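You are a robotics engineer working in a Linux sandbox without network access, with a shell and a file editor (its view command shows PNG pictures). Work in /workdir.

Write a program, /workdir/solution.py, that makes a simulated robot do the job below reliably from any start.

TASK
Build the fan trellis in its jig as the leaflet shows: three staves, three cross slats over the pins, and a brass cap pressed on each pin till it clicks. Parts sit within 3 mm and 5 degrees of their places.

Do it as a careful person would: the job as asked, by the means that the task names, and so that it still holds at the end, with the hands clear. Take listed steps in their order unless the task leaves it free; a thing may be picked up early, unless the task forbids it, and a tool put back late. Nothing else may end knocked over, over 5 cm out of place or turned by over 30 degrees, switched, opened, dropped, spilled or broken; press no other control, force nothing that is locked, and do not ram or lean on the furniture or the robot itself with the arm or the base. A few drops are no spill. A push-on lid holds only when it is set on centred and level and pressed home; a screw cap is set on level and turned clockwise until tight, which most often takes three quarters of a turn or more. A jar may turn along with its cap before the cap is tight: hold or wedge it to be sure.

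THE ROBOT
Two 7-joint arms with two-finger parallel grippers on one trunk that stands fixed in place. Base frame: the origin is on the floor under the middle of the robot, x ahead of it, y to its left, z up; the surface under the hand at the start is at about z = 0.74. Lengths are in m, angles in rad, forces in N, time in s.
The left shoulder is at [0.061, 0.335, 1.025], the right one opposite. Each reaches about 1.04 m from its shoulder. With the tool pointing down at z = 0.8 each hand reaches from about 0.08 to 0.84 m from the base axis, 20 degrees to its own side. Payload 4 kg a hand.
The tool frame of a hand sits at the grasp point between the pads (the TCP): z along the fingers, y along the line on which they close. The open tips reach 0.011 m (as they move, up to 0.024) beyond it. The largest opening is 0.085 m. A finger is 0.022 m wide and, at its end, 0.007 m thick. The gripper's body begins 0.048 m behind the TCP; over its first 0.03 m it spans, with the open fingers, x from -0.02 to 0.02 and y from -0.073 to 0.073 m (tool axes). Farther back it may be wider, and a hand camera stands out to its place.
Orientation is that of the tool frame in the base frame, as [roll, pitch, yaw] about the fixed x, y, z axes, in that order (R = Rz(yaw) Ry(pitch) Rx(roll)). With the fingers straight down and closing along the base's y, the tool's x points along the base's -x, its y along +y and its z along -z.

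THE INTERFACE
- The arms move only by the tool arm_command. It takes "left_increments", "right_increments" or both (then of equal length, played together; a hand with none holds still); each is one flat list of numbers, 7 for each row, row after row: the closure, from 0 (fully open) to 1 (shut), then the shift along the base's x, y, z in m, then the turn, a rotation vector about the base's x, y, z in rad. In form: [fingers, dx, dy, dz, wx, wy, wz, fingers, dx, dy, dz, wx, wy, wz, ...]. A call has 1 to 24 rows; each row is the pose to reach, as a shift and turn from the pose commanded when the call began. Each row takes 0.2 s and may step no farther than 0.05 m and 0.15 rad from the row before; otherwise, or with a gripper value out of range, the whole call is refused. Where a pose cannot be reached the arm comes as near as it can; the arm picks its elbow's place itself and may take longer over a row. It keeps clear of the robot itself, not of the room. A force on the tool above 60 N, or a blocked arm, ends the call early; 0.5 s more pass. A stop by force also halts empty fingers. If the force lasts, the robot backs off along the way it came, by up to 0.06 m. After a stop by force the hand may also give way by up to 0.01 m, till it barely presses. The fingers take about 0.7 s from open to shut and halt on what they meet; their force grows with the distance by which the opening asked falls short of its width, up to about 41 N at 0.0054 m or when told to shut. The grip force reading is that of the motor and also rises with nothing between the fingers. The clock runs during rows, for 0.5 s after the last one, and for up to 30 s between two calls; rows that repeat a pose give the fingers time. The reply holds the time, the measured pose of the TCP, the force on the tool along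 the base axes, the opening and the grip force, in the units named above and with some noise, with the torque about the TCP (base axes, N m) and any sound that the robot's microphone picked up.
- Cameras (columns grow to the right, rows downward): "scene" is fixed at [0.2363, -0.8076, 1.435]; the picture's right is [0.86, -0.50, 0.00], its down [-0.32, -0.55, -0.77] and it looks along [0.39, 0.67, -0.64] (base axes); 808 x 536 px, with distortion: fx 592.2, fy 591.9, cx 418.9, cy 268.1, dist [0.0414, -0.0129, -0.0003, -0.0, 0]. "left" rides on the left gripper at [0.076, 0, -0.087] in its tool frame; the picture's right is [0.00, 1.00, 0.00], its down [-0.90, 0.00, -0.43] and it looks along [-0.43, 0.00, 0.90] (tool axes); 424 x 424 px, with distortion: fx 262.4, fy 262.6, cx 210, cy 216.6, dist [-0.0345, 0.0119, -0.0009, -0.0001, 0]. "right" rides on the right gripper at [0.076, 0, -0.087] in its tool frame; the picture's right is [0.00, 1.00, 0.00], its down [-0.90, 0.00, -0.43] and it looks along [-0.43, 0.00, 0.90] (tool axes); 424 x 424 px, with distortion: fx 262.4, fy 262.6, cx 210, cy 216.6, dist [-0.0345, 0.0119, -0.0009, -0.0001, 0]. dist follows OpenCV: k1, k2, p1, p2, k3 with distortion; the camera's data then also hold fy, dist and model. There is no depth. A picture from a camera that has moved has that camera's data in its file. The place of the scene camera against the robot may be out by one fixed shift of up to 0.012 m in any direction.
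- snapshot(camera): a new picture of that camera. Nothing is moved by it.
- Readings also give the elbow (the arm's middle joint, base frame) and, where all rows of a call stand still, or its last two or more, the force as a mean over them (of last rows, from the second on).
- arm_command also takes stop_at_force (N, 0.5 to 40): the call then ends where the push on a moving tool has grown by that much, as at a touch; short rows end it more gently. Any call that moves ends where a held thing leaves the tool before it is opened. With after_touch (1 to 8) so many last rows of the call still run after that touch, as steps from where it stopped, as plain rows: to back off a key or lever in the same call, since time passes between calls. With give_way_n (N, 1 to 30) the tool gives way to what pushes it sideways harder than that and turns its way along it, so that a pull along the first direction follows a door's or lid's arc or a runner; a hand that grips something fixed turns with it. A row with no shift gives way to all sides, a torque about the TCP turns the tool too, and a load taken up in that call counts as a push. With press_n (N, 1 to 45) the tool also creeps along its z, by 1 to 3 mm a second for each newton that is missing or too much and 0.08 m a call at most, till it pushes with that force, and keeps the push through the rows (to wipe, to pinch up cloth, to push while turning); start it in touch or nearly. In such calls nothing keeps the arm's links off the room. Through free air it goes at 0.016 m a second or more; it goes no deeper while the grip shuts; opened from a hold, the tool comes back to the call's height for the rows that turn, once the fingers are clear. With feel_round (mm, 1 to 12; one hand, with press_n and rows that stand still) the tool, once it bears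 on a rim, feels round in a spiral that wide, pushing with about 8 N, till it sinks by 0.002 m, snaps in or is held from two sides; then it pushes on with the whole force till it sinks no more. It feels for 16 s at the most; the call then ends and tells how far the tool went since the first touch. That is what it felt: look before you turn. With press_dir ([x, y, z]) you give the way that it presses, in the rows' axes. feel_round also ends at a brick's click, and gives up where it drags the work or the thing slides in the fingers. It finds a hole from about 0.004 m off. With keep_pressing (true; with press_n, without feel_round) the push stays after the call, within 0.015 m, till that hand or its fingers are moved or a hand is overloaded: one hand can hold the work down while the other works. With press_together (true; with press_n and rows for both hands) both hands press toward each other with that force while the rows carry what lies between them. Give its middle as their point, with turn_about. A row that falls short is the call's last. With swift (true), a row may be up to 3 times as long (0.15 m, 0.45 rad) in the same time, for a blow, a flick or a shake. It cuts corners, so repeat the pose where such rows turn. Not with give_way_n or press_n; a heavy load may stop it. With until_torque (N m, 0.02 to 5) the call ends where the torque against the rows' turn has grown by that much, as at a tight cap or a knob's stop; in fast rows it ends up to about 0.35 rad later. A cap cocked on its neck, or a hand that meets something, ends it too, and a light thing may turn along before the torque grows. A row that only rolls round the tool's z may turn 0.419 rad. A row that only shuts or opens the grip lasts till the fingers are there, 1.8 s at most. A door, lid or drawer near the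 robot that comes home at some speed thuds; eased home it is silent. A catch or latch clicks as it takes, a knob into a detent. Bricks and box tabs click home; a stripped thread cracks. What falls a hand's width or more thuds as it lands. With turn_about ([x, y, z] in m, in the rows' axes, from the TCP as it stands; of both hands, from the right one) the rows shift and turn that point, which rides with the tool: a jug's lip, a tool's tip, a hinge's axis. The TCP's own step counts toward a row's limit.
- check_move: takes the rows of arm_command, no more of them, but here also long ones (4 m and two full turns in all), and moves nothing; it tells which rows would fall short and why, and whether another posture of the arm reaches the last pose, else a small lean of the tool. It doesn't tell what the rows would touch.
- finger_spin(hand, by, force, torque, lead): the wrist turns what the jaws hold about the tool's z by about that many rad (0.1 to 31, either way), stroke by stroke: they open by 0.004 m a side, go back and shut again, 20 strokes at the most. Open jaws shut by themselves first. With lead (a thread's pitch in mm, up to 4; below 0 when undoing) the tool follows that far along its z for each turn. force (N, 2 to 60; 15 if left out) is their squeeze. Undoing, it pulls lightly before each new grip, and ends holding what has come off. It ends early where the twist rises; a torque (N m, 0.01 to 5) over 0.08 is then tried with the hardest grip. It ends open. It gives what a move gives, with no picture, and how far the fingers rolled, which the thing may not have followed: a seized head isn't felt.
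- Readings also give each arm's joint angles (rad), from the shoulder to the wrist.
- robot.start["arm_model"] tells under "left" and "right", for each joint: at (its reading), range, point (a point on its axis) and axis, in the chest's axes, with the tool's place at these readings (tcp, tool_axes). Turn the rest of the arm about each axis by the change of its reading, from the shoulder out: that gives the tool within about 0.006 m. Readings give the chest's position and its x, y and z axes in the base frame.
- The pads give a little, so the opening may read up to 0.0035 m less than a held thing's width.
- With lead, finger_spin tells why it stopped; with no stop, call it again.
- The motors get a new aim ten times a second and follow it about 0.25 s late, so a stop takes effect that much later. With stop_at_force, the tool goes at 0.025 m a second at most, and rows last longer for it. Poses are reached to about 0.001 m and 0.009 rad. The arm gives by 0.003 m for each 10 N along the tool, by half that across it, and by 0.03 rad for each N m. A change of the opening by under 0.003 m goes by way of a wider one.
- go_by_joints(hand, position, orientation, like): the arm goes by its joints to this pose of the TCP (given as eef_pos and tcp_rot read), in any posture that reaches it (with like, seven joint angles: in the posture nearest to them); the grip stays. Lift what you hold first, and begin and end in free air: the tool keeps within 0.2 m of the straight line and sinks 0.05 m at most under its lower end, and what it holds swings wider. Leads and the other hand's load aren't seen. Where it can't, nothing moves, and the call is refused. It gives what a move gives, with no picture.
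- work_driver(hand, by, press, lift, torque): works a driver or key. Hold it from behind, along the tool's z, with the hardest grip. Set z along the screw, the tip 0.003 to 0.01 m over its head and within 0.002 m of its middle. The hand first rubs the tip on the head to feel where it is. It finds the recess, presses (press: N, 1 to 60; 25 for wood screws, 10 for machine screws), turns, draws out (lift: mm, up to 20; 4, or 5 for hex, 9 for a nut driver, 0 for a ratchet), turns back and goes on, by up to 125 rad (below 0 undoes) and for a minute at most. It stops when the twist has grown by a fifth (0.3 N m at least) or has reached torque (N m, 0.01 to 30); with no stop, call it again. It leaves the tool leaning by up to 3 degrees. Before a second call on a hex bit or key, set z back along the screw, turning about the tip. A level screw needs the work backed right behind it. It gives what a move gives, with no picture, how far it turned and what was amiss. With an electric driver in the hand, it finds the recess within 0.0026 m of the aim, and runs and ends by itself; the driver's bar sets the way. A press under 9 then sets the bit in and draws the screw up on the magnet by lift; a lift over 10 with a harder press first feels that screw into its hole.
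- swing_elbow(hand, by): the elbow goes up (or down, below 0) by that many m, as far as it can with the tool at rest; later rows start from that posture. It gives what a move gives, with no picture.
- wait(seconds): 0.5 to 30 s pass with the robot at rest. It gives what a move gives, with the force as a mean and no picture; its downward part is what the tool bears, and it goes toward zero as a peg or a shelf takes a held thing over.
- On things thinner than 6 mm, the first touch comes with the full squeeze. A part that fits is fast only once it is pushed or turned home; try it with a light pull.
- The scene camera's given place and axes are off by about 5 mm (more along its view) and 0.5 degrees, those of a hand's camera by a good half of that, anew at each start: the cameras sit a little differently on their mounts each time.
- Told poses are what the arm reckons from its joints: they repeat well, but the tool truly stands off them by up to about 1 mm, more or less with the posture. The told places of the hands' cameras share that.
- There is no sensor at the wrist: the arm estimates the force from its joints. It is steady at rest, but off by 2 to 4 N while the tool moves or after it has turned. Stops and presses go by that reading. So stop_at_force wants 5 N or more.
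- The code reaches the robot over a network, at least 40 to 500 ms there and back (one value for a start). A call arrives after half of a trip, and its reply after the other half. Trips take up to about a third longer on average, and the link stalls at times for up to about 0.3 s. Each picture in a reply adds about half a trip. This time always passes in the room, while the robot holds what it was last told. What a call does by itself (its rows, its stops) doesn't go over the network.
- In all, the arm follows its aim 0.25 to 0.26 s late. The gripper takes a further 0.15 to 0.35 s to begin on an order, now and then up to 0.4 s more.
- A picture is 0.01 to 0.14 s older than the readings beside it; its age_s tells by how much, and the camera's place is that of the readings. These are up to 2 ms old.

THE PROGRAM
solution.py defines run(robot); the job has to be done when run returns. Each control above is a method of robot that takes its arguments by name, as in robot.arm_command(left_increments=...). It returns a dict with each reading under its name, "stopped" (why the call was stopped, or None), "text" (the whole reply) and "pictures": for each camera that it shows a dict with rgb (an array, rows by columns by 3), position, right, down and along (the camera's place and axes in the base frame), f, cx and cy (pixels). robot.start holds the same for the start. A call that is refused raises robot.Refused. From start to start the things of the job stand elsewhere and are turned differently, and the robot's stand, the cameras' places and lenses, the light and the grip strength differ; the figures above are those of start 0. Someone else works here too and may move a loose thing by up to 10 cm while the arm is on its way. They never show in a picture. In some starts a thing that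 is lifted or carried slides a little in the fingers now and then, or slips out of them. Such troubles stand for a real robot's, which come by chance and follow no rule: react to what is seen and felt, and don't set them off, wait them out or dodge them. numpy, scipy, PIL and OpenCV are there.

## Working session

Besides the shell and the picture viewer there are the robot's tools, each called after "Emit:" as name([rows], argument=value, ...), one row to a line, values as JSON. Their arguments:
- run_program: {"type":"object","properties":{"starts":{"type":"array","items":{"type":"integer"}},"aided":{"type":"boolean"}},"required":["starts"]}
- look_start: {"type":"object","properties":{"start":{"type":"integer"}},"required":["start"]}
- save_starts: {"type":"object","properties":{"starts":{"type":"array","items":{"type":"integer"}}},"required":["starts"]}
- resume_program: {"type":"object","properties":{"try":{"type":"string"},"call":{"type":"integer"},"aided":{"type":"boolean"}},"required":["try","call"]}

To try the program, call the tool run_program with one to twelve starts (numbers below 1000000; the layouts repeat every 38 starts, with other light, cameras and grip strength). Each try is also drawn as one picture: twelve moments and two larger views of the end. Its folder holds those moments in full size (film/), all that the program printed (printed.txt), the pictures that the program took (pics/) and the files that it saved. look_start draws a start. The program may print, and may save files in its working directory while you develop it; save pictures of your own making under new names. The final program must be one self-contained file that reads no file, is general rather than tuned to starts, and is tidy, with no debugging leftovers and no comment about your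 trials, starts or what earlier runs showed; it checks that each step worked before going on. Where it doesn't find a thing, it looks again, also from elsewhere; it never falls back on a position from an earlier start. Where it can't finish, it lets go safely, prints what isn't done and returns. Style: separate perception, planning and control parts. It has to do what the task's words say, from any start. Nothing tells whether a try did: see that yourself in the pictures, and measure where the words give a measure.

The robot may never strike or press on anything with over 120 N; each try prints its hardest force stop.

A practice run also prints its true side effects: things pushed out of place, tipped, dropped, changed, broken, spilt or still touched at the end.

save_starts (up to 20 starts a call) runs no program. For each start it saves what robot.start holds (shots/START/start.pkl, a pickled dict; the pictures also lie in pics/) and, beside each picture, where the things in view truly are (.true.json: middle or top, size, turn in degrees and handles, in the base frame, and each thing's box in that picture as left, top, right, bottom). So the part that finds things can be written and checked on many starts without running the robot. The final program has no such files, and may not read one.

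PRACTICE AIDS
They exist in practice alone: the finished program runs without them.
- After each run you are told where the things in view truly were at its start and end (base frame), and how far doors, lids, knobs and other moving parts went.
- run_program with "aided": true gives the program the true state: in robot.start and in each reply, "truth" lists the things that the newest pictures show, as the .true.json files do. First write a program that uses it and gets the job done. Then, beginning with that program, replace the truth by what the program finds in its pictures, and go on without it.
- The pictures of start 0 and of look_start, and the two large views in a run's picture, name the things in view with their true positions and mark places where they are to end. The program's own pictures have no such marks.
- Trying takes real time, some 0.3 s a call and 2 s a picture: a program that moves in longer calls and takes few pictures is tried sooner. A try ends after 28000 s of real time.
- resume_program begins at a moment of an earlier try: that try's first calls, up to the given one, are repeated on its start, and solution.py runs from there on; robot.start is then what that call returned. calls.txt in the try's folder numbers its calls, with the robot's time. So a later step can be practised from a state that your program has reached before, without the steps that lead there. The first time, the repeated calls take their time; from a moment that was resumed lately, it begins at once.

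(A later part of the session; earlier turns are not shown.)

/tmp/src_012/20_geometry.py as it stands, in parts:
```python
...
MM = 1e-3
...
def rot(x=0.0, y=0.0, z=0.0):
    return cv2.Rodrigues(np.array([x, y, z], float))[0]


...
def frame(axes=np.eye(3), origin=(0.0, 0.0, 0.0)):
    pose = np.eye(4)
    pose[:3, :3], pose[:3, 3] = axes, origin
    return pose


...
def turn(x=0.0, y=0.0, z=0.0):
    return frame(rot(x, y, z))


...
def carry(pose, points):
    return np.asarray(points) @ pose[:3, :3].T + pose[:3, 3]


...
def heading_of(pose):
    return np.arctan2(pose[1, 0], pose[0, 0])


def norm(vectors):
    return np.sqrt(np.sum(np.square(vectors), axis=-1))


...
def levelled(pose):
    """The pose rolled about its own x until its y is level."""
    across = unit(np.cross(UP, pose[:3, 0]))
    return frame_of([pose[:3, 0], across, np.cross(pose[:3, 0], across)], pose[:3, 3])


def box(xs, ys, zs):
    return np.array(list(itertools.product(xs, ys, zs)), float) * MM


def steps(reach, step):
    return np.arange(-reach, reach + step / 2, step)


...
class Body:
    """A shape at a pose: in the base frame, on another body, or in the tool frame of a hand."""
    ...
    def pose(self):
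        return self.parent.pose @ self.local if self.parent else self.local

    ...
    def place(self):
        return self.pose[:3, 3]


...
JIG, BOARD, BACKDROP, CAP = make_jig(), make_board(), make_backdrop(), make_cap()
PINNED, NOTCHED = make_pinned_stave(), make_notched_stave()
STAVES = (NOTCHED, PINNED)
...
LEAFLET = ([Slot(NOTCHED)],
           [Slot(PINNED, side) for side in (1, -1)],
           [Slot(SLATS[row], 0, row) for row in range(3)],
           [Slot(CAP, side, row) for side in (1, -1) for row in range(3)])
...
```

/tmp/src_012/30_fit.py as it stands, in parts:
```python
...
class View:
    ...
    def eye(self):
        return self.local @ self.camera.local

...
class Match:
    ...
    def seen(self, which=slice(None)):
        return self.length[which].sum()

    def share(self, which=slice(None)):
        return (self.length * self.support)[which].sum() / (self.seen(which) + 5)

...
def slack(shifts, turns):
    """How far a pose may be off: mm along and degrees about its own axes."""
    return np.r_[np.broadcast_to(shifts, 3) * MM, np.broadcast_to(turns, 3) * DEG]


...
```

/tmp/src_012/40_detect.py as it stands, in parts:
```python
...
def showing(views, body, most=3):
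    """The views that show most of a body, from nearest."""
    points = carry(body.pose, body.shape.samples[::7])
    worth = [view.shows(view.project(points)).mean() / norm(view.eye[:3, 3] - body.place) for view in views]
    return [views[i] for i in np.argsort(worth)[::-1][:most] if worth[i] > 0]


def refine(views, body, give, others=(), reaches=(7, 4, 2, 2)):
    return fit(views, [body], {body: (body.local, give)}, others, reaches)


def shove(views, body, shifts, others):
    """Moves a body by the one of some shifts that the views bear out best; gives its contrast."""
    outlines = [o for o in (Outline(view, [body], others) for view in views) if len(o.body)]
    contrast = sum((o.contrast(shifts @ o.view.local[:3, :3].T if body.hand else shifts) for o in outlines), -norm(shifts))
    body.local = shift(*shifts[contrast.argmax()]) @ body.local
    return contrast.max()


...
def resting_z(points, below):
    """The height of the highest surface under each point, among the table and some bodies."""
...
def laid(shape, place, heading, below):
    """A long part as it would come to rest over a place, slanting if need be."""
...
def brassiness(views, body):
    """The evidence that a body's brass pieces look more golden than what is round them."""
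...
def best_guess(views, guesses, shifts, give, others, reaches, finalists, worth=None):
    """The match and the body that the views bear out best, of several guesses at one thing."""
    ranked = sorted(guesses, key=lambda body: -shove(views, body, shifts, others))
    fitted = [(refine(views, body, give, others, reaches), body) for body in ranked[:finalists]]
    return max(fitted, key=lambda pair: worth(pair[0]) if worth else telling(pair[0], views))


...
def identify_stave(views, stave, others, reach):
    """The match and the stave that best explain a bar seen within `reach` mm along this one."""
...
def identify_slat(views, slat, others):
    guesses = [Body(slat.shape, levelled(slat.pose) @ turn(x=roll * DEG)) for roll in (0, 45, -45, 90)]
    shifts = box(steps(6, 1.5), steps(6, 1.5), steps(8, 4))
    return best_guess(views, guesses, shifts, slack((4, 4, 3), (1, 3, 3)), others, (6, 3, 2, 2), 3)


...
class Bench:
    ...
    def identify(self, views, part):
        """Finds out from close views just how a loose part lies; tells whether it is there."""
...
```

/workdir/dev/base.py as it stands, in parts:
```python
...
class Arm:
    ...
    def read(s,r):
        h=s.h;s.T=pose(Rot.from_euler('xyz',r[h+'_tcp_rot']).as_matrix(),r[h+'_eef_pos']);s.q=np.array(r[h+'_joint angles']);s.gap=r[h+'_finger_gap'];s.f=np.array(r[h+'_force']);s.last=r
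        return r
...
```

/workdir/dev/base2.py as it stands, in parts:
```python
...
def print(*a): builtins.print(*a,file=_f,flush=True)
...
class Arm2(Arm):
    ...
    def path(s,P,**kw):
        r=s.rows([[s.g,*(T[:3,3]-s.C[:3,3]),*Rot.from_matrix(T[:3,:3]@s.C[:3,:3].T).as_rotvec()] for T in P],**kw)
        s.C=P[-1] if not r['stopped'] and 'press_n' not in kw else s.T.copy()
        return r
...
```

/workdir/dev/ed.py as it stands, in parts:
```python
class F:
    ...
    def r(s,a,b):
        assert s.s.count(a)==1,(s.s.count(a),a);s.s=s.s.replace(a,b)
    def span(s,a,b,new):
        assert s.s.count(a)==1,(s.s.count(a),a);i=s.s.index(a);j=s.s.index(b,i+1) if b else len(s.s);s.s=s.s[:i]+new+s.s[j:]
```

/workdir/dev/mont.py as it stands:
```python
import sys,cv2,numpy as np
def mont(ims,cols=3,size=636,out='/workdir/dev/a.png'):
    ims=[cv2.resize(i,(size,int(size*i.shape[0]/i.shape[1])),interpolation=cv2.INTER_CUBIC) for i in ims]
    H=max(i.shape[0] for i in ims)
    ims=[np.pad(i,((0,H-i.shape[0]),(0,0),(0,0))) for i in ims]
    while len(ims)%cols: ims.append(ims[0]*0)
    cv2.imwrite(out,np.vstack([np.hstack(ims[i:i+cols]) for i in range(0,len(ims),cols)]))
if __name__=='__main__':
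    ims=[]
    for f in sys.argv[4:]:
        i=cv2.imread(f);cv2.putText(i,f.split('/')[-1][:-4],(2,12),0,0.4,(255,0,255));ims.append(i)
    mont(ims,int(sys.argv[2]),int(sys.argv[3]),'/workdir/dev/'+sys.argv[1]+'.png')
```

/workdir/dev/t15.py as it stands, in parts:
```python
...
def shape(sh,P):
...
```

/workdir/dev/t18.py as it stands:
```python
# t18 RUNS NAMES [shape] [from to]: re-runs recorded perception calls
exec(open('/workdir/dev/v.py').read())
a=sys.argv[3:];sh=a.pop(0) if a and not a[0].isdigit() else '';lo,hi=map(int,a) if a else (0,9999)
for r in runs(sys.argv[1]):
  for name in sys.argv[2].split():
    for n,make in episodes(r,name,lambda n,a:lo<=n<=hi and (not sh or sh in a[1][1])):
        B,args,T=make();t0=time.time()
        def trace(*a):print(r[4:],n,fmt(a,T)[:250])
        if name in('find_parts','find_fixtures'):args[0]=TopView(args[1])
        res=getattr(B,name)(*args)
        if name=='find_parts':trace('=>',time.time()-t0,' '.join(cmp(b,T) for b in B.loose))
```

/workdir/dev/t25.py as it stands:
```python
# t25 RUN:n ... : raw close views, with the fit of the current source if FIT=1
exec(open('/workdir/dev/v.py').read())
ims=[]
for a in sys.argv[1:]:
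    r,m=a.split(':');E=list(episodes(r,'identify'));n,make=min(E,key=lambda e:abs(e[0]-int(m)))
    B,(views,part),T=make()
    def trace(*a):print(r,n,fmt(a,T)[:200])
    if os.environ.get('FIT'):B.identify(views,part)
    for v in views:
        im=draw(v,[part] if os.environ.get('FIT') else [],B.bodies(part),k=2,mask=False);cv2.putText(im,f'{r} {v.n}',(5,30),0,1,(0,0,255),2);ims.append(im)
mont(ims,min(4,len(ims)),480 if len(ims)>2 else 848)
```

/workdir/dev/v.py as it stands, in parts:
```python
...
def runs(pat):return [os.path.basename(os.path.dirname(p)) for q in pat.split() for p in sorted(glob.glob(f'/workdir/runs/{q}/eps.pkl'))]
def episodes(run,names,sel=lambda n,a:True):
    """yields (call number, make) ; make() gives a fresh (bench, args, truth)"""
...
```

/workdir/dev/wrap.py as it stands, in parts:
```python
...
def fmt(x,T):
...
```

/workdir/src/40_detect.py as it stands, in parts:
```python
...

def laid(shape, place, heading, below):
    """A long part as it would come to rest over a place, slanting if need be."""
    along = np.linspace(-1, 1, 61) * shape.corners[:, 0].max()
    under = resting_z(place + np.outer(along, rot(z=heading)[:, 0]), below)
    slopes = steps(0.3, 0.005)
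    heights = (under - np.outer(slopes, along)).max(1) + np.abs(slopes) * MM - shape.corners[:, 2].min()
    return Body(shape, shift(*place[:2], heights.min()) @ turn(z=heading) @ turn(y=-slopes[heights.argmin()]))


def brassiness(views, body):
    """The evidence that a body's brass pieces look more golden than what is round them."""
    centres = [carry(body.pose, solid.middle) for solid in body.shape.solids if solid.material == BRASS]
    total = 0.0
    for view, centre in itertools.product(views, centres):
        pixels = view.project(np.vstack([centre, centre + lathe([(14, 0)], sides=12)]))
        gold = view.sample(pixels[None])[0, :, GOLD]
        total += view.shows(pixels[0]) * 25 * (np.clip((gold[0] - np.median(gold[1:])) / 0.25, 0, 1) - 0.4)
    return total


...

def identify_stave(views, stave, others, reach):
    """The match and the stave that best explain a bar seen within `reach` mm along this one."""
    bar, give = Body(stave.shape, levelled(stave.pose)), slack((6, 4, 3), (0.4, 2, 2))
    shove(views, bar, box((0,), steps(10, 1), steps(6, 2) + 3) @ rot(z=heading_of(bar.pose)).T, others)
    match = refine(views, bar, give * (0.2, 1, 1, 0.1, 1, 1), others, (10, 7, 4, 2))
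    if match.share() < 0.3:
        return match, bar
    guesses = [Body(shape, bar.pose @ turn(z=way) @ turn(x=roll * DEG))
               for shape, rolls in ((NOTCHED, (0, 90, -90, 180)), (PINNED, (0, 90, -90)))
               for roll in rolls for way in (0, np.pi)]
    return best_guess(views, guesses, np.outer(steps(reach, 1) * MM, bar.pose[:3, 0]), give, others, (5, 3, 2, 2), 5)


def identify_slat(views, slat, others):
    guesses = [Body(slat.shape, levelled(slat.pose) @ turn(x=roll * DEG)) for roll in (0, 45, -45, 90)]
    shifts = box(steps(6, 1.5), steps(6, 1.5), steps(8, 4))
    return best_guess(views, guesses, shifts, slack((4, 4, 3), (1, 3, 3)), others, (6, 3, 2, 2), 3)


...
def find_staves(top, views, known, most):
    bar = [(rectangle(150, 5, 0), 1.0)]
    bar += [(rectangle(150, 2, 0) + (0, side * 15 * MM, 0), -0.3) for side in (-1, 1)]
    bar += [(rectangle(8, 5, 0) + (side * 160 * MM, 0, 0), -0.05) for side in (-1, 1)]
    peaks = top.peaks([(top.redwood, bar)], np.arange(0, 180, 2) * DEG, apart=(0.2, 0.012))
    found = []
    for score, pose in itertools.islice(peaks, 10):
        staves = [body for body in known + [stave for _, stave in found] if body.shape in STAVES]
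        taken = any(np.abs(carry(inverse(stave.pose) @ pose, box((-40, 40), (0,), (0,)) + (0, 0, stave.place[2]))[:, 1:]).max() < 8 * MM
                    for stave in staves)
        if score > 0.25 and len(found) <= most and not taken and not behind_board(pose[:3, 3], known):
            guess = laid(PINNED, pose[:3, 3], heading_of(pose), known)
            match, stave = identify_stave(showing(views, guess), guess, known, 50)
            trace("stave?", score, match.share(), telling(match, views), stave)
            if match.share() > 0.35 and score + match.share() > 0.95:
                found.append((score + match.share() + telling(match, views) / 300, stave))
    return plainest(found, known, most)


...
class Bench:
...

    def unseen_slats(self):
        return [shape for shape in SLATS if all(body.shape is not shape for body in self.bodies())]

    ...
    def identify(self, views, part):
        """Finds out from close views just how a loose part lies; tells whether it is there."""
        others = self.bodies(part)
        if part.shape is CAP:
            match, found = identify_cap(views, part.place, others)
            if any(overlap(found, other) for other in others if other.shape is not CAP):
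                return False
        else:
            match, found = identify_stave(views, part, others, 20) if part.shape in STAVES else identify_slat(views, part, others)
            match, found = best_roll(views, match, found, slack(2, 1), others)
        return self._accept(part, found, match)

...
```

View /workdir/runs/012_start102/film.png

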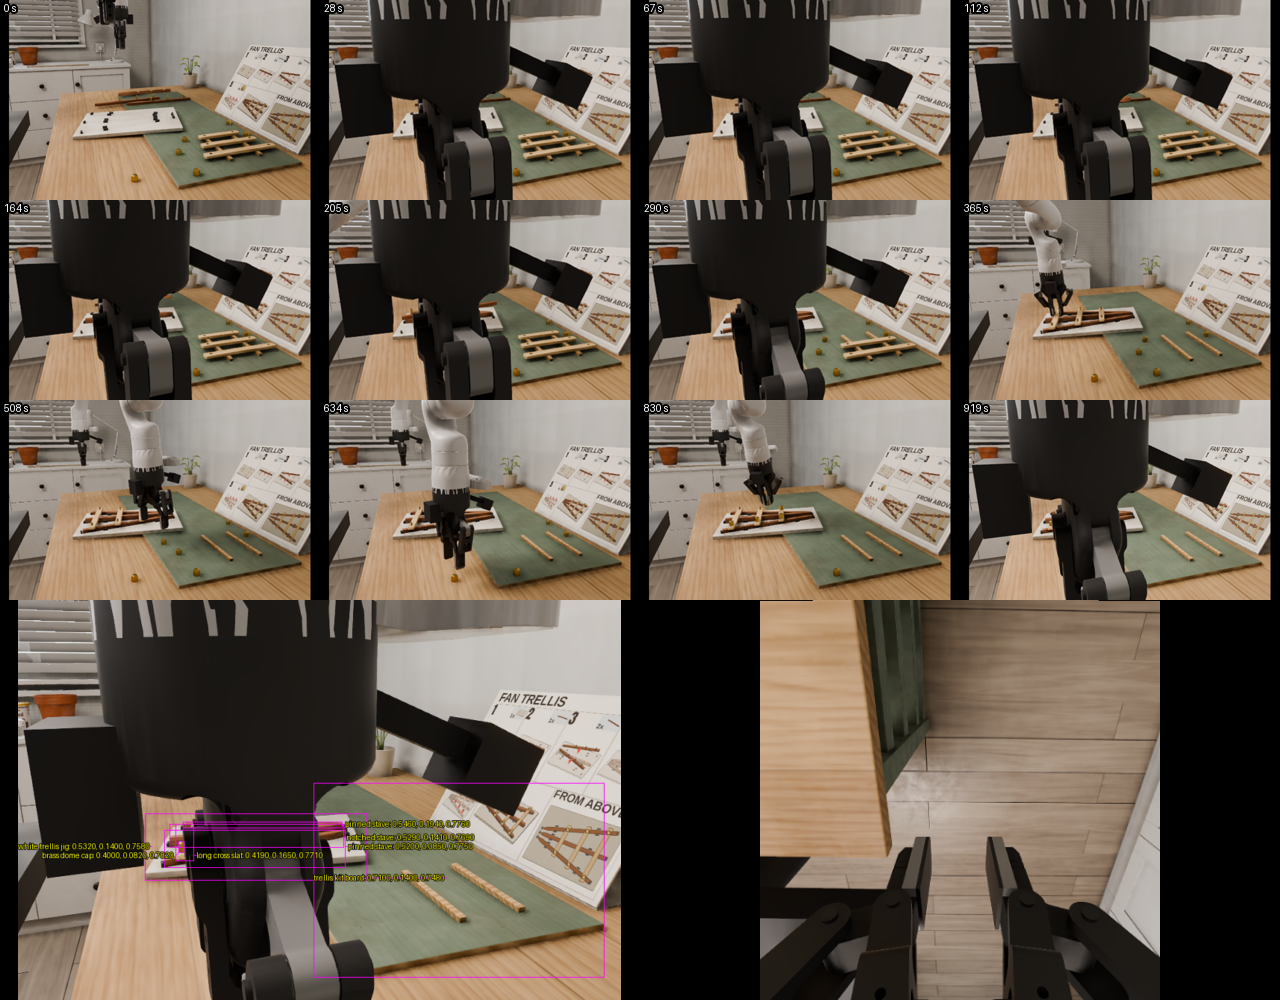

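```bash
cd /workdir; python dev/t18.py "011*" identify ve 2>&1 | grep accept | cut -c1-150; ls runs | sed 's/_start.*//' | uniq -c; ls runs/*/eps.pkl | wc -l
```

```text
start1 45 accept notched stave 0.92 0.92 767 <notched e[0.3 0.3 0.4] t0/0>
start1 70 accept pinned stave 0.92 0.92 744 <pinned e[0.1 0.3 0.9] t0/0>
start1 128 accept notched stave 0.80 0.78 622 <notched NONE [690.6 67.7 767.2]>
start1 160 accept notched stave 0.79 0.77 611 <notched NONE [690.5 67.5 767.4]>
start1 191 accept notched stave 0.79 0.77 613 <notched NONE [690.7 67.3 767.2]>
start1 222 accept notched stave 0.78 0.76 411 <notched NONE [688.9 65.6 764.5]>
start1 254 accept pinned stave 0.87 0.85 449 <pinned e[0.4 -0.6 0.3] t1/0>
start1 285 accept notched stave 0.79 0.76 625 <notched NONE [690.4 67.3 767.2]>
start1 316 accept pinned stave 0.88 0.87 446 <pinned e[0.3 -0.3 0.9] t0/0>
start1 347 accept notched stave 0.80 0.77 622 <notched NONE [690.5 67.6 767.3]>
start1 380 accept pinned stave 0.87 0.86 403 <pinned e[0.2 -0.4 0.6] t0/0>
start1 410 accept notched stave 0.77 0.76 418 <notched NONE [688.9 65.4 764.4]>
start1 444 accept pinned stave 0.88 0.86 460 <pinned e[0.5 -0.4 0.1] t1/0>
start1 475 accept notched stave 0.79 0.76 612 <notched NONE [690.8 67.4 767.2]>
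start1 507 accept pinned stave 0.87 0.86 466 <pinned e[0.2 -0.6 0.4] t1/0>
start1 538 accept notched stave 0.79 0.79 617 <notched NONE [690.5 67.2 767.3]>
start1 569 accept pinned stave 0.87 0.86 458 <pinned e[0.4 -0.5 0.3] t1/0>
start1 600 accept notched stave 0.80 0.78 614 <notched NONE [690.7 67.5 767.3]>
start1 631 accept pinned stave 0.87 0.86 450 <pinned e[0.4 -0.4 0.3] t1/0>
start1 661 accept notched stave 0.79 0.79 409 <notched NONE [689.2 65.0 763.9]>
start1 695 accept pinned stave 0.87 0.86 449 <pinned e[0.4 -0.6 -0.1] t1/0>
start1 726 accept notched stave 0.79 0.78 622 <notched NONE [690.6 67.3 767.3]>
start1 757 accept pinned stave 0.87 0.86 454 <pinned e[0.3 -0.4 0.3] t1/0>
start1 788 accept notched stave 0.79 0.77 627 <notched NONE [690.7 67.0 767.3]>
start1 819 accept pinned stave 0.87 0.85 452 <pinned e[0.4 -0.5 0.2] t1/0>
start1 850 accept notched stave 0.79 0.76 617 <notched NONE [690.6 67.5 767.5]>
start1 882 accept pinned stave 0.87 0.88 754 <pinned e[0.1 0.3 0.2] t8/0>
start10 46 accept notched stave 0.94 0.95 773 <notched e[-0.4 0.5 1.2] t0/0>
start10 71 accept pinned stave 0.90 0.91 752 <pinned e[-0.8 -0.3 0.6] t8/0>
start10 121 accept notched stave 0.58 0.59 977 <notched e[-0.2 0.3 0.5] t83/90>
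start10 158 accept notched stave 0.56 0.61 1.01e+03 <notched e[1.3 -3.9 -3.9] t90/90>
start10 196 accept notched stave 0.70 0.70 733 <notched e[-1.3 0.5 0.9] t90/90>
start10 235 accept notched stave 0.75 0.74 767 <notched e[-0.9 0.3 1.1] t104/106>
start10 271 accept notched stave 0.74 0.79 1.02e+03 <notched e[-0.7 -0.4 0.5] t66/70>
start10 285 accept notched stave 0.72 0.71 974 <notched e[-1.2 0.5 1.1] t90/90>
start10 308 accept notched stave 0.85 0.85 815 <notched e[-0.8 0.7 1.2] t0/0>
start10 333 accept pinned stave 0.96 0.95 740 <pinned e[-0.4 0.4 0.8] t1/0>
start10 359 accept pinned stave 0.78 0.81 687 <pinned e[-0.2 -1.0 -0.2] t90/90>
start10 382 accept pinned stave 0.86 0.84 737 <pinned e[-0.3 0.0 1.9] t0/0>
start12 45 accept notched stave 0.85 0.84 790 <notched e[0.1 0.7 0.8] t0/0>
start12 69 accept pinned stave 0.88 0.88 748 <pinned e[-0.0 -0.1 -0.2] t9/0>
start12 118 accept notched stave 0.73 0.74 864 <notched e[-0.1 -1.5 0.1] t90/90>
start12 156 accept notched stave 0.67 0.62 849 <notched e[-0.8 -0.9 0.0] t90/90>
start12 179 accept notched stave 0.89 0.88 744 <notched e[0.3 -0.3 0.0] t0/0>
start12 202 accept pinned stave 0.91 0.88 701 <pinned e[0.1 0.7 0.4] t1/0>
start12 228 accept pinned stave 0.84 0.83 761 <pinned e[0.2 0.1 -0.1] t90/90>
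start12 266 accept pinned stave 0.81 0.84 785 <pinned e[-0.5 -0.5 -0.4] t91/93>
start12 304 accept pinned stave 0.78 0.77 785 <pinned e[0.9 1.7 1.2] t91/93>
start12 340 accept pinned stave 0.85 0.84 745 <pinned e[-0.1 -0.9 0.4] t12/13>
start14 45 accept notched stave 0.86 0.87 737 <notched e[0.1 -0.4 0.3] t2/0>
start14 73 accept pinned stave 0.91 0.90 769 <pinned e[0.1 0.2 1.1] t1/0>
start14 114 accept pinned stave 0.89 0.90 648 <pinned e[-0.4 -0.2 0.2] t1/0>
start14 138 accept pinned stave 0.89 0.90 657 <pinned e[0.2 -0.3 0.5] t1/0>
start14 175 accept pinned stave 0.86 0.87 780 <pinned e[0.5 0.7 0.1] t2/0>
start14 213 accept pinned stave 0.85 0.86 780 <pinned e[-0.1 0.5 -0.1] t2/0>
start14 250 accept pinned stave 0.91 0.91 759 <pinned e[0.8 -0.8 0.2] t1/0>
start14 287 accept pinned stave 0.92 0.93 738 <pinned e[0.9 -0.6 0.3] t1/0>
start14 326 accept pinned stave 0.91 0.92 748 <pinned e[0.9 -0.1 0.4] t1/0>
start21 45 accept notched stave 0.93 0.93 772 <notched e[-0.2 -1.0 1.1] t0/0>
start21 68 accept pinned stave 0.92 0.93 629 <pinned e[-0.4 -1.2 0.5] t1/0>
start21 118 accept notched stave 0.72 0.72 829 <notched e[0.6 -0.8 0.6] t90/90>
start21 157 accept notched stave 0.86 0.83 734 <notched e[1.0 0.0 -0.7] t174/174>
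start21 194 accept notched stave 0.65 0.65 749 <notched e[0.9 -1.2 0.5] t90/90>
start21 232 accept notched stave 0.87 0.89 784 <notched e[0.4 -1.4 1.1] t6/0>
start21 259 accept pinned stave 0.81 0.81 611 <pinned e[0.1 -0.4 -1.4] t90/90>
start21 281 accept pinned stave 0.84 0.83 690 <pinned e[0.4 -1.0 1.6] t1/0>
start21 307 accept pinned stave 0.81 0.82 749 <pinned e[-0.4 -1.9 -1.2] t3/6>
start24 45 accept notched stave 0.93 0.94 778 <notched e[-0.8 0.8 0.9] t0/0>
start24 71 accept pinned stave 0.89 0.89 771 <pinned e[-0.5 -0.2 0.5] t7/0>
start24 126 accept notched stave 0.57 0.61 1e+03 <notched e[3.3 4.1 -7.4] t90/90>
start24 161 accept pinned stave 0.86 0.82 749 <pinned e[1.2 -0.3 -0.2] t90/90>
start24 192 accept notched stave 0.56 0.58 1e+03 <notched e[2.8 -7.5 -5.1] t90/90>
start24 230 accept pinned stave 0.85 0.89 742 <pinned e[-0.8 0.2 0.4] t0/0>
start24 260 accept notched stave 0.68 0.68 842 <notched e[0.0 0.4 -0.2] t90/90>
start24 298 accept pinned stave 0.85 0.82 693 <pinned e[1.3 -0.4 0.1] t90/90>
start24 330 accept notched stave 0.58 0.60 1.01e+03 <notched e[2.6 2.9 -6.4] t90/90>
start24 369 accept pinned stave 0.85 0.88 742 <pinned e[-0.8 0.4 0.3] t0/0>
start24 400 accept notched stave 0.53 0.43 1.06e+03 <notched e[-1.8 0.5 -3.2] t90/90>
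start24 438 accept notched stave 0.75 0.71 641 <notched e[0.4 0.3 -2.0] t160/58>
start24 477 accept notched stave 0.83 0.80 586 <notched e[-0.3 0.6 -0.4] t56/59>
start24 490 accept notched stave 0.73 0.79 568 <notched e[0.8 -8.5 5.3] t180/90>
start24 529 accept notched stave 0.50 0.50 955 <notched NONE [372.6 -47.3 729.6]>
start24 564 accept notched stave 0.58 0.48 396 <notched NONE [712.1 431.9 755.2]>
start24 601 accept pinned stave 0.85 0.84 738 <pinned e[0.8 -0.1 -0.5] t90/90>
start24 634 accept notched stave 0.59 0.68 1.3e+03 <notched e[-0.5 1.6 -0.0] t140/90>
start24 669 accept notched stave 0.37 0.31 802 <notched e[3.5 1.5 -4.1] t14/90>
start24 700 accept pinned stave 0.87 0.83 738 <pinned e[0.8 -0.4 -0.2] t90/90>
start24 735 accept pinned stave 0.85 0.89 731 <pinned e[-0.9 0.4 0.4] t0/0>
start24 766 accept notched stave 0.59 0.67 1.31e+03 <notched e[-0.3 1.5 -0.5] t141/90>
start24 802 accept pinned stave 0.86 0.88 741 <pinned e[-0.7 0.4 0.5] t0/0>
start24 833 accept notched stave 0.35 0.30 845 <notched NONE [375.2 -45.7 731.2]>
start24 867 accept pinned stave 0.85 0.88 741 <pinned e[-0.8 0.3 0.6] t0/0>
start24 897 accept pinned stave 0.85 0.82 752 <pinned e[0.8 -0.4 -0.0] t90/90>
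start24 929 accept notched stave 0.40 0.39 818 <notched NONE [374.6 -44.5 729.7]>
start24 961 accept pinned stave 0.86 0.88 731 <pinned e[-0.8 0.4 0.7] t0/0>
start26 45 accept notched stave 0.79 0.73 741 <notched e[-0.4 -0.4 0.1] t13/13>
start26 70 accept pinned stave 0.92 0.92 701 <pinned e[-0.2 -0.0 -0.4] t1/0>
start26 120 accept notched stave 0.54 0.53 527 <notched e[-0.2 3.1 -5.7] t180/90>
start26 156 accept notched stave 0.54 0.54 572 <notched e[-0.2 3.2 -5.4] t180/90>
start26 191 accept pinned stave 0.87 0.92 763 <pinned e[0.0 0.2 0.1] t1/0>
start26 222 accept pinned stave 0.79 0.81 742 <pinned e[-0.0 -2.4 1.5] t90/90>
start26 253 accept notched stave 0.57 0.53 545 <notched e[-0.5 4.1 -3.3] t180/90>
start26 290 accept pinned stave 0.89 0.92 764 <pinned e[-0.2 0.2 0.4] t1/0>
start26 321 accept pinned stave 0.80 0.80 611 <pinned e[1.4 -2.8 1.3] t101/90>
start26 351 accept notched stave 0.58 0.56 573 <notched e[-0.3 3.5 -3.6] t180/90>
start26 392 accept pinned stave 0.87 0.91 765 <pinned e[-0.1 0.3 0.4] t1/0>
start26 423 accept pinned stave 0.80 0.81 610 <pinned e[1.5 -2.7 1.2] t101/90>
start26 454 accept notched stave 0.52 0.50 576 <notched e[0.3 3.1 -4.3] t180/90>
start26 493 accept pinned stave 0.87 0.92 765 <pinned e[-0.1 0.2 0.4] t1/0>
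start26 524 accept pinned stave 0.79 0.78 800 <pinned e[-0.0 -2.5 -0.0] t90/90>
start26 556 accept notched stave 0.64 0.66 587 <notched e[0.3 -1.0 -2.4] t180/90>
start26 592 accept pinned stave 0.87 0.90 726 <pinned e[-0.4 0.1 0.2] t1/0>
start26 623 accept pinned stave 0.81 0.82 730 <pinned e[0.0 -2.6 1.4] t90/90>
start26 654 accept notched stave 0.59 0.68 1.18e+03 <notched e[0.3 0.3 0.9] t143/90>
start26 689 accept pinned stave 0.88 0.92 764 <pinned e[-0.3 0.1 0.3] t1/0>
start26 720 accept pinned stave 0.78 0.76 737 <pinned e[0.0 -2.2 1.1] t90/90>
start26 751 accept notched stave 0.64 0.66 571 <notched e[0.6 4.3 -2.9] t180/90>
start26 790 accept pinned stave 0.87 0.92 765 <pinned e[-0.2 0.2 0.3] t1/0>
start26 821 accept pinned stave 0.81 0.79 798 <pinned e[0.2 -2.4 -0.5] t90/90>
start26 852 accept notched stave 0.66 0.65 873 <notched e[-0.5 -0.4 -0.1] t90/90>
start26 890 accept notched stave 0.63 0.65 891 <notched e[-0.2 0.4 0.4] t79/87>
start26 926 accept notched stave 0.48 0.53 635 <notched e[3.1 3.6 -2.9] t174/92>
start6 45 accept notched stave 0.93 0.94 778 <notched e[0.0 0.7 1.3] t0/0>
start6 81 accept notched stave 0.86 0.88 779 <notched e[-0.4 0.3 0.6] t8/0>
start6 107 accept pinned stave 0.94 0.94 698 <pinned e[-0.2 0.2 1.4] t1/0>
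start6 146 accept pinned stave 0.89 0.89 734 <pinned e[-0.2 0.5 -0.0] t3/3>
start6 187 accept pinned stave 0.86 0.85 648 <pinned e[-0.1 -0.1 0.0] t6/6>
start6 213 accept pinned stave 0.95 0.95 752 <pinned e[0.2 0.7 0.7] t0/0>
start8 47 accept notched stave 0.93 0.93 778 <notched e[-1.0 1.0 1.1] t0/0>
start8 70 accept pinned stave 0.90 0.90 731 <pinned e[-1.3 1.4 -0.1] t8/0>
start8 123 accept notched stave 0.89 0.87 716 <notched e[-0.3 0.3 0.5] t102/90>
start8 155 accept notched stave 0.88 0.86 720 <notched e[-0.4 0.2 0.7] t102/90>
start8 187 accept pinned stave 0.84 0.86 646 <pinned e[0.2 0.5 -0.7] t90/90>
start8 218 accept notched stave 0.84 0.85 691 <notched e[-0.1 1.0 2.7] t90/90>
start8 255 accept notched stave 0.71 0.72 656 <notched e[-1.0 0.3 -1.5] t90/90>
start8 277 accept notched stave 0.95 0.95 661 <notched e[-0.6 0.4 -0.3] t180/180>
start8 314 accept notched stave 0.60 0.69 362 <notched NONE [603.2 38.1 764.8]>
start8 353 accept notched stave 0.77 0.78 641 <notched e[0.2 0.5 -2.1] t159/130>
start8 393 accept notched stave 0.86 0.86 714 <notched e[-0.3 0.1 -1.2] t127/132>
start8 407 accept notched stave 0.71 0.70 685 <notched e[-0.1 -0.1 0.7] t145/90>
start8 446 accept notched stave 0.93 0.93 701 <notched e[-1.0 0.9 0.7] t89/90>
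start8 470 accept notched stave 0.80 0.76 843 <notched e[-0.2 1.4 -1.0] t0/0>
start8 498 accept pinned stave 0.84 0.89 769 <pinned e[-1.8 0.9 0.7] t0/0>
start8 523 accept pinned stave 0.84 0.84 808 <pinned e[0.5 0.1 -0.6] t90/90>
start8 547 accept pinned stave 0.91 0.91 748 <pinned e[-1.1 0.4 0.7] t0/0>
start9 44 accept notched stave 0.92 0.94 789 <notched e[-0.2 0.3 0.5] t0/0>
start9 69 accept pinned stave 0.88 0.88 717 <pinned e[0.6 0.5 0.1] t1/0>
start9 117 accept notched stave 0.75 0.77 903 <notched e[1.2 -0.9 -0.7] t90/90>
start9 154 accept notched stave 0.80 0.76 608 <notched e[11.6 -0.7 7.4] t180/90>
start9 191 accept pinned stave 0.79 0.80 771 <pinned e[1.0 -0.5 -1.1] t90/90>
start9 223 accept notched stave 0.76 0.79 613 <notched NONE [554.8 45.8 780.8]>
start9 260 accept pinned stave 0.68 0.65 619 <pinned NONE [583.2 21.0 774.6]>
start9 291 accept notched stave 0.80 0.82 308 <notched e[3.4 -1.8 -6.6] t178/90>
start9 330 accept pinned stave 0.86 0.89 698 <pinned e[-0.0 0.3 -0.2] t0/0>
start9 360 accept pinned stave 0.79 0.78 684 <pinned e[1.4 -0.3 -1.1] t90/90>
start9 391 accept notched stave 0.82 0.83 512 <notched e[-4.0 -0.1 -4.9] t167/90>
start9 430 accept pinned stave 0.86 0.87 693 <pinned e[-0.1 0.3 -0.1] t0/0>
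start9 460 accept pinned stave 0.67 0.64 604 <pinned NONE [579.0 21.2 776.7]>
start9 492 accept pinned stave 0.85 0.88 698 <pinned e[-0.1 0.3 -0.1] t0/0>
start9 522 accept pinned stave 0.79 0.81 769 <pinned e[1.3 -0.4 -0.7] t90/90>
start9 555 accept pinned stave 0.80 0.81 806 <pinned e[1.2 -0.8 -0.6] t90/90>
start9 586 accept pinned stave 0.66 0.64 629 <pinned NONE [580.8 21.0 774.4]>
start9 619 accept pinned stave 0.86 0.87 680 <pinned e[-0.1 0.3 -0.0] t0/0>
start9 649 accept notched stave 0.80 0.80 312 <notched e[2.2 -1.6 -6.4] t179/90>
start9 687 accept notched stave 0.87 0.87 723 <notched e[2.4 -1.1 -0.3] t89/90>
start9 709 accept notched stave 0.85 0.85 850 <notched e[0.7 -0.0 0.1] t0/0>
start9 736 accept pinned stave 0.87 0.88 845 <pinned e[-0.4 0.4 0.1] t0/0>
start9 776 accept pinned stave 0.86 0.90 754 <pinned e[-0.2 0.8 0.5] t2/2>
start9 815 accept pinned stave 0.80 0.79 769 <pinned e[2.6 -1.7 -0.3] t90/90>
start9 838 accept pinned stave 0.89 0.89 740 <pinned e[1.9 -1.5 -0.9] t0/0>
start9 861 accept pinned stave 0.80 0.79 791 <pinned e[-0.1 -0.3 -1.0] t90/90>
start9 883 accept pinned stave 0.89 0.89 742 <pinned e[2.0 -1.0 -0.8] t0/0>
      1 003
      3 004
      1 005
     12 006
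      4 007
      1 008
      1 009
     12 010
     10 011
      4 012
26
```

```bash
cd /workdir; FIT=1 python dev/t25.py 011_start26:351 2>&1 | tail -3; cp dev/a.png dev/b.png; FIT=1 python dev/t25.py 011_start24:126 | tail -3
```

```text
011_start26 351 accept notched stave 0.58 0.56 573 <notched e[-0.3 3.5 -3.6] t180/90>
011_start24 126 accept notched stave 0.57 0.61 1e+03 <notched e[3.3 4.1 -7.4] t90/90>
```

View /workdir/dev/b.png

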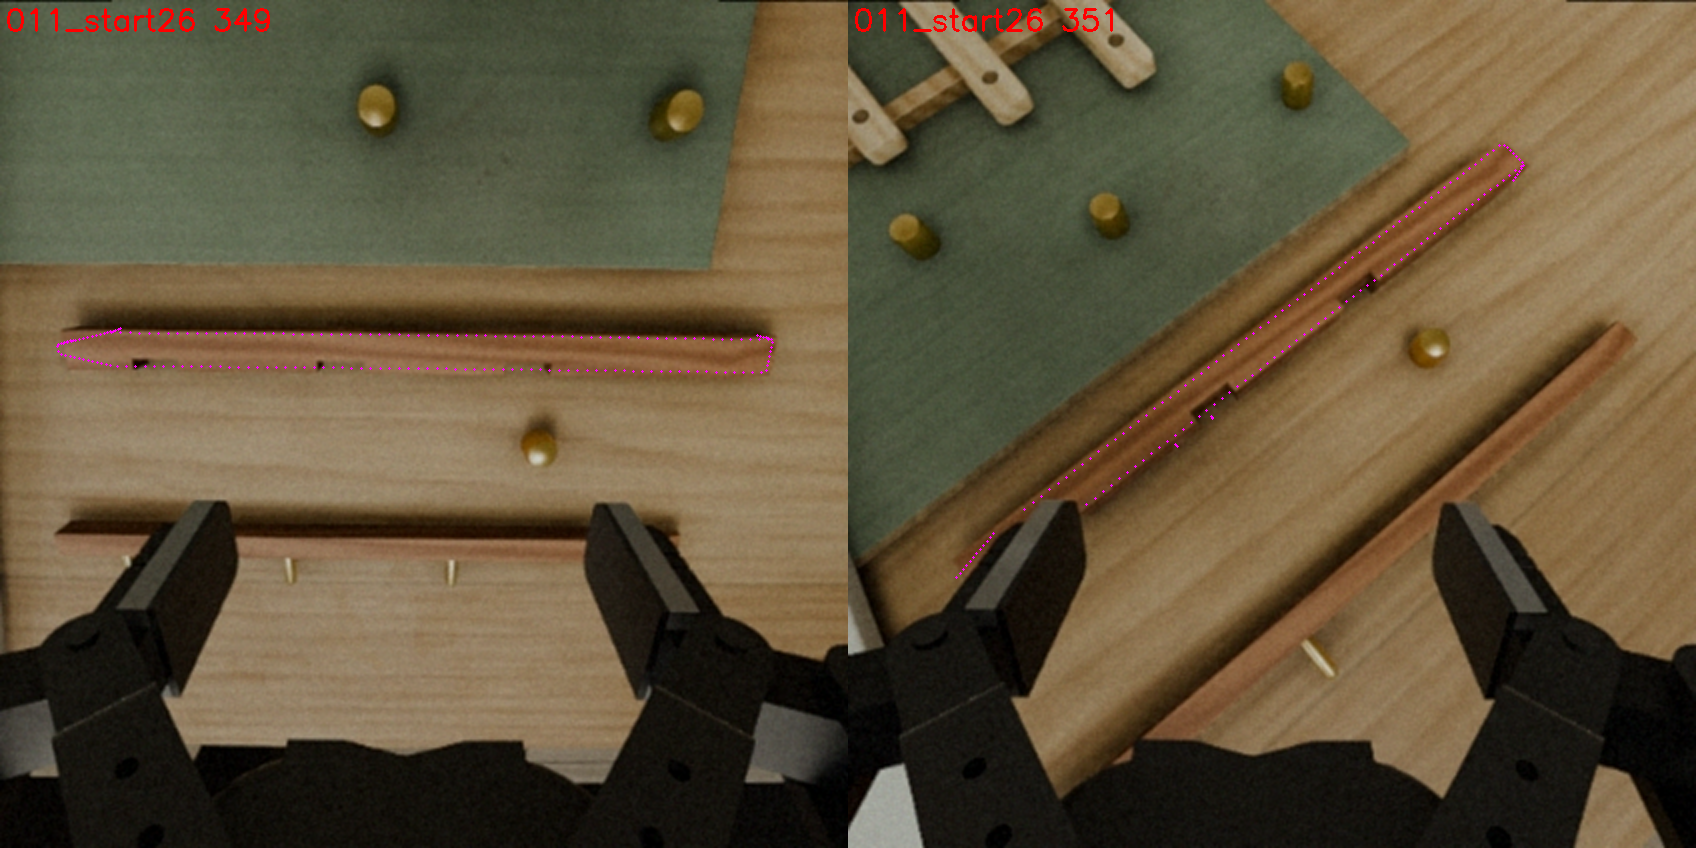

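View /workdir/dev/a.png

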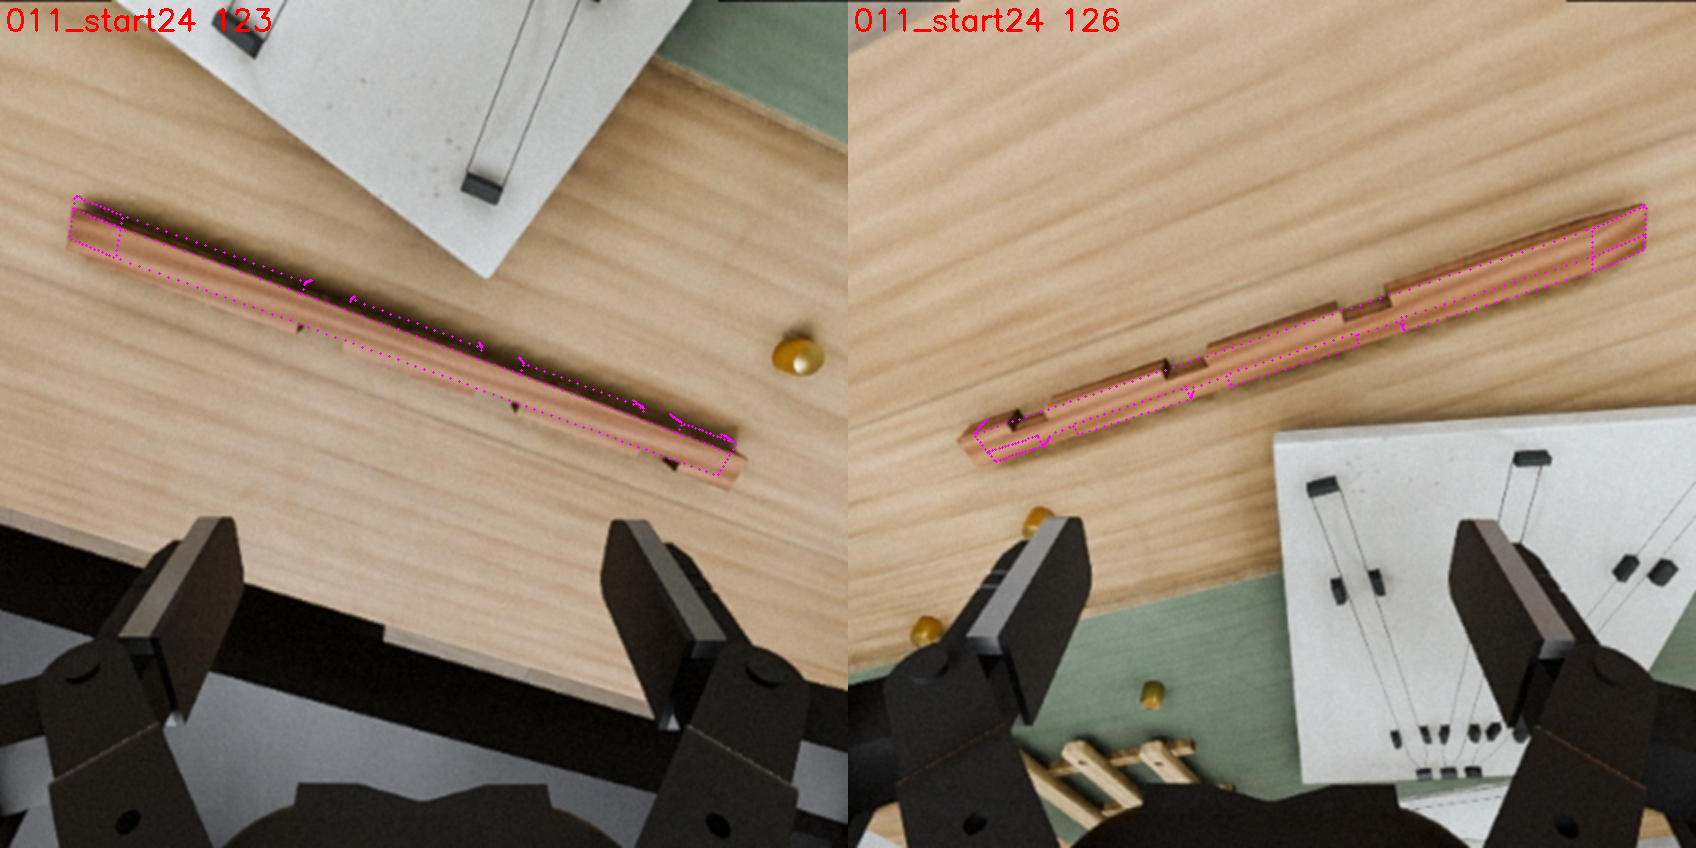

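```bash
cd /workdir; cat > dev/t26.py <<'EOF'
# t26 RUNS shape [v]: scores identify against the truth, in parallel
exec(open('/workdir/dev/v.py').read())
from multiprocessing import Pool
def one(r):
    out=[];seen=[]
    for n,make in episodes(r,'identify',lambda n,a:sys.argv[2] in a[1][1]):
        B,(views,part),T=make();k={'ve':'stave'}.get(sys.argv[2],sys.argv[2])
        c=[t for t in T if k in t['name']]
        if not c:continue
        t=min(c,key=lambda t:norm(part.place-t['centre']));d=norm(part.place-t['centre'])
        if d>.03:continue
        key=np.r_[part.place,views[0].eye[:3,3]/5,t['centre'],part.pose[:3,2]/100]
        if any(np.abs(key-s).max()<.002 for s in seen):continue
        seen.append(key);t0=time.time();log=[]
        globals()['trace']=lambda *a:log.append(a)
        ok=B.identify(views,part);acc=[a for a in log if a[0]=='accept'];f=acc[-1][-1] if acc else part
        kk=f.shape.name.split()[0];P=f.pose;e=(carry(P,[0,0,{'pinned':.009,'notched':.0025}.get(kk,0)])-t['centre'])/MM
        tl=np.degrees(np.arccos(np.clip(P[2,2],-1,1)));dt=abs(tl-t['tilt'])
        if k=='slat':dt=min(dt,abs(180-tl-t['tilt']))
        good=ok and kk in t['name'] and np.abs(e).max()<3 and dt<16
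        out.append((good,t['tilt']>15,time.time()-t0,f"{r[:3]}_{r[9:]}:{n} {ok} {kk}/{t['name'][:3]} e{fmt(e,[])} t{tl:.0f}/{t['tilt']} sh{acc[-1][2] if acc else 0:.2f} from {d/MM:.0f}"))
    return out
if __name__=='__main__':
    R=sum(Pool(2).map(one,runs(sys.argv[1]),1),[])
    for g,_,_,s in R:
        if not g and len(sys.argv)>3:print(s)
    for f in (0,1):print('fallen' if f else 'upright',sum(g for g,x,_,_ in R if x==f),'/',sum(x==f for _,x,_,_ in R))
    print('time',np.mean([r[2] for r in R]))
EOF
time python dev/t26.py "01[01]*" ve; python - <<'EOF'
exec(open('/workdir/dev/v.py').read())
n,make=next(episodes('011_start24','identify',lambda n,a:n==126));B,a,T=make();print([t for t in T if 'notch' in t['name']])
EOF
```

```text
upright 96 / 96
fallen 44 / 72
time 0.37590106754075914
[{'name': 'notched stave', 'centre': [0.369, 0.0, 0.747], 'size': [0.3, 0.014, 0.017], 'yaw': -90.0, 'tilt': 90, 'foot_top_z': [0.74, 0.754]}]
real	0m35.588s
user	1m5.844s
sys	0m1.942s
```

```bash
cd /workdir; cat dev/ed.py; python - <<'EOF'
import sys;sys.path.insert(0,'dev')
from ed import F
with F('40') as f:
    f.span('def laid(','def brassiness(','''def laid(shape, place, heading, below, roll=0.0):
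    """A long part as it would come to rest over a place, slanting if need be."""
    along = np.linspace(-1, 1, 61) * shape.corners[:, 0].max()
    under = resting_z(place + np.outer(along, rot(z=heading)[:, 0]), below)
    slopes = steps(0.3, 0.005)
    heights = (under - np.outer(slopes, along)).max(1) + np.abs(slopes) * MM - carry(turn(x=roll), shape.corners)[:, 2].min()
    axes = rot(z=heading) @ rot(y=-slopes[heights.argmin()]) @ rot(x=roll)
    return Body(shape, frame(axes, (*place[:2], heights.min())))


def hover_of(body, below):
    """How far a body is from resting on the table or on what is below it; negative if sunk in."""
    points = carry(body.pose, body.shape.samples)
    return (points[:, 2] - resting_z(points, below)).min()


''')
    f.span('def identify_stave(','def identify_slat(','''def identify_stave(views, stave, kinds, others, reach):
    """The match and the stave that best explain a bar seen within `reach` mm along this one."""
    bar, give = Body(stave.shape, levelled(stave.pose)), slack((6, 4, 3), (0.4, 2, 2))
    shove(views, bar, box((0,), steps(10, 1), steps(6, 2) + 3) @ rot(z=heading_of(bar.pose)).T, others)
    match = refine(views, bar, give * (0.2, 1, 1, 0.1, 1, 1), others, (10, 7, 4, 2))
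    if match.share() < 0.3:
        return match, bar
    heading, guesses = heading_of(bar.pose), []
    for shape, way in itertools.product(kinds, (0, np.pi)):
        for roll in np.radians(ROLLS[shape]):
            resting = laid(shape, bar.place, heading + way, others, roll)
            shove(views, resting, box((0,), steps(9, 0.75), (0,)) @ rot(z=heading).T, others)
            guesses.append(resting)
            free = Body(shape, bar.pose @ turn(z=way) @ turn(x=roll))
            floor = laid(shape, bar.place, heading, [b for b in others if b.shape is BOARD], roll).place[2]
            heights = steps(4, 1)
            heights += max(0, (floor - free.place[2]) / MM - heights[0])
            shove(views, free, box((0,), steps(5, 1), heights) @ rot(z=heading).T, others)
            guesses.append(free)
    return best_guess(views, guesses, np.outer(steps(reach, 1) * MM, bar.pose[:3, 0]), GIVE, others, REACHES, FINAL)

ROLLS={NOTCHED:range(-135,181,45),PINNED:range(-90,91,45)}
GIVE=slack((4, 2, 1), (0.4, 1, 1));REACHES=(4,3,2,2);FINAL=10

''')
    f.r('identify_stave(showing(views, guess), guess, known, 50)','identify_stave(showing(views, guess), guess, STAVES, known, 50)')
    f.r('identify_stave(views, part, others, 20)','identify_stave(views, part, self.wanted(STAVES), others, 20)')
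    f.r('''    def unseen_slats(self):''','''    def wanted(self, shapes):
        """Those of some shapes that are not all built in yet."""
        return [shape for shape in shapes if any(slot.shape is shape and slot not in self.built for step in LEAFLET for slot in step)]

    def unseen_slats(self):''')
EOF
time python dev/t26.py "01[01]*" ve v
```

```text
class F:
    def __init__(s,k):
        import glob;s.p=glob.glob(f'/workdir/src/{k}*')[0];s.s=open(s.p).read()
    def __enter__(s):return s
    def __exit__(s,t,*a):
        if t is None:open(s.p,'w').write(s.s)
    def r(s,a,b):
        assert s.s.count(a)==1,(s.s.count(a),a);s.s=s.s.replace(a,b)
    def span(s,a,b,new):
        assert s.s.count(a)==1,(s.s.count(a),a);i=s.s.index(a);j=s.s.index(b,i+1) if b else len(s.s);s.s=s.s[:i]+new+s.s[j:]
011_24:669 False notched/not e[3.5 1.5 -4.1] t14/90 sh0.37 from 14
011_24:929 False notched/not e[11.6 2.5 -17.3] t13/90 sh0.40 from 15
upright 96 / 96
fallen 70 / 72
time 1.063883601200013
real	1m34.006s
user	3m0.712s
sys	0m1.208s
```

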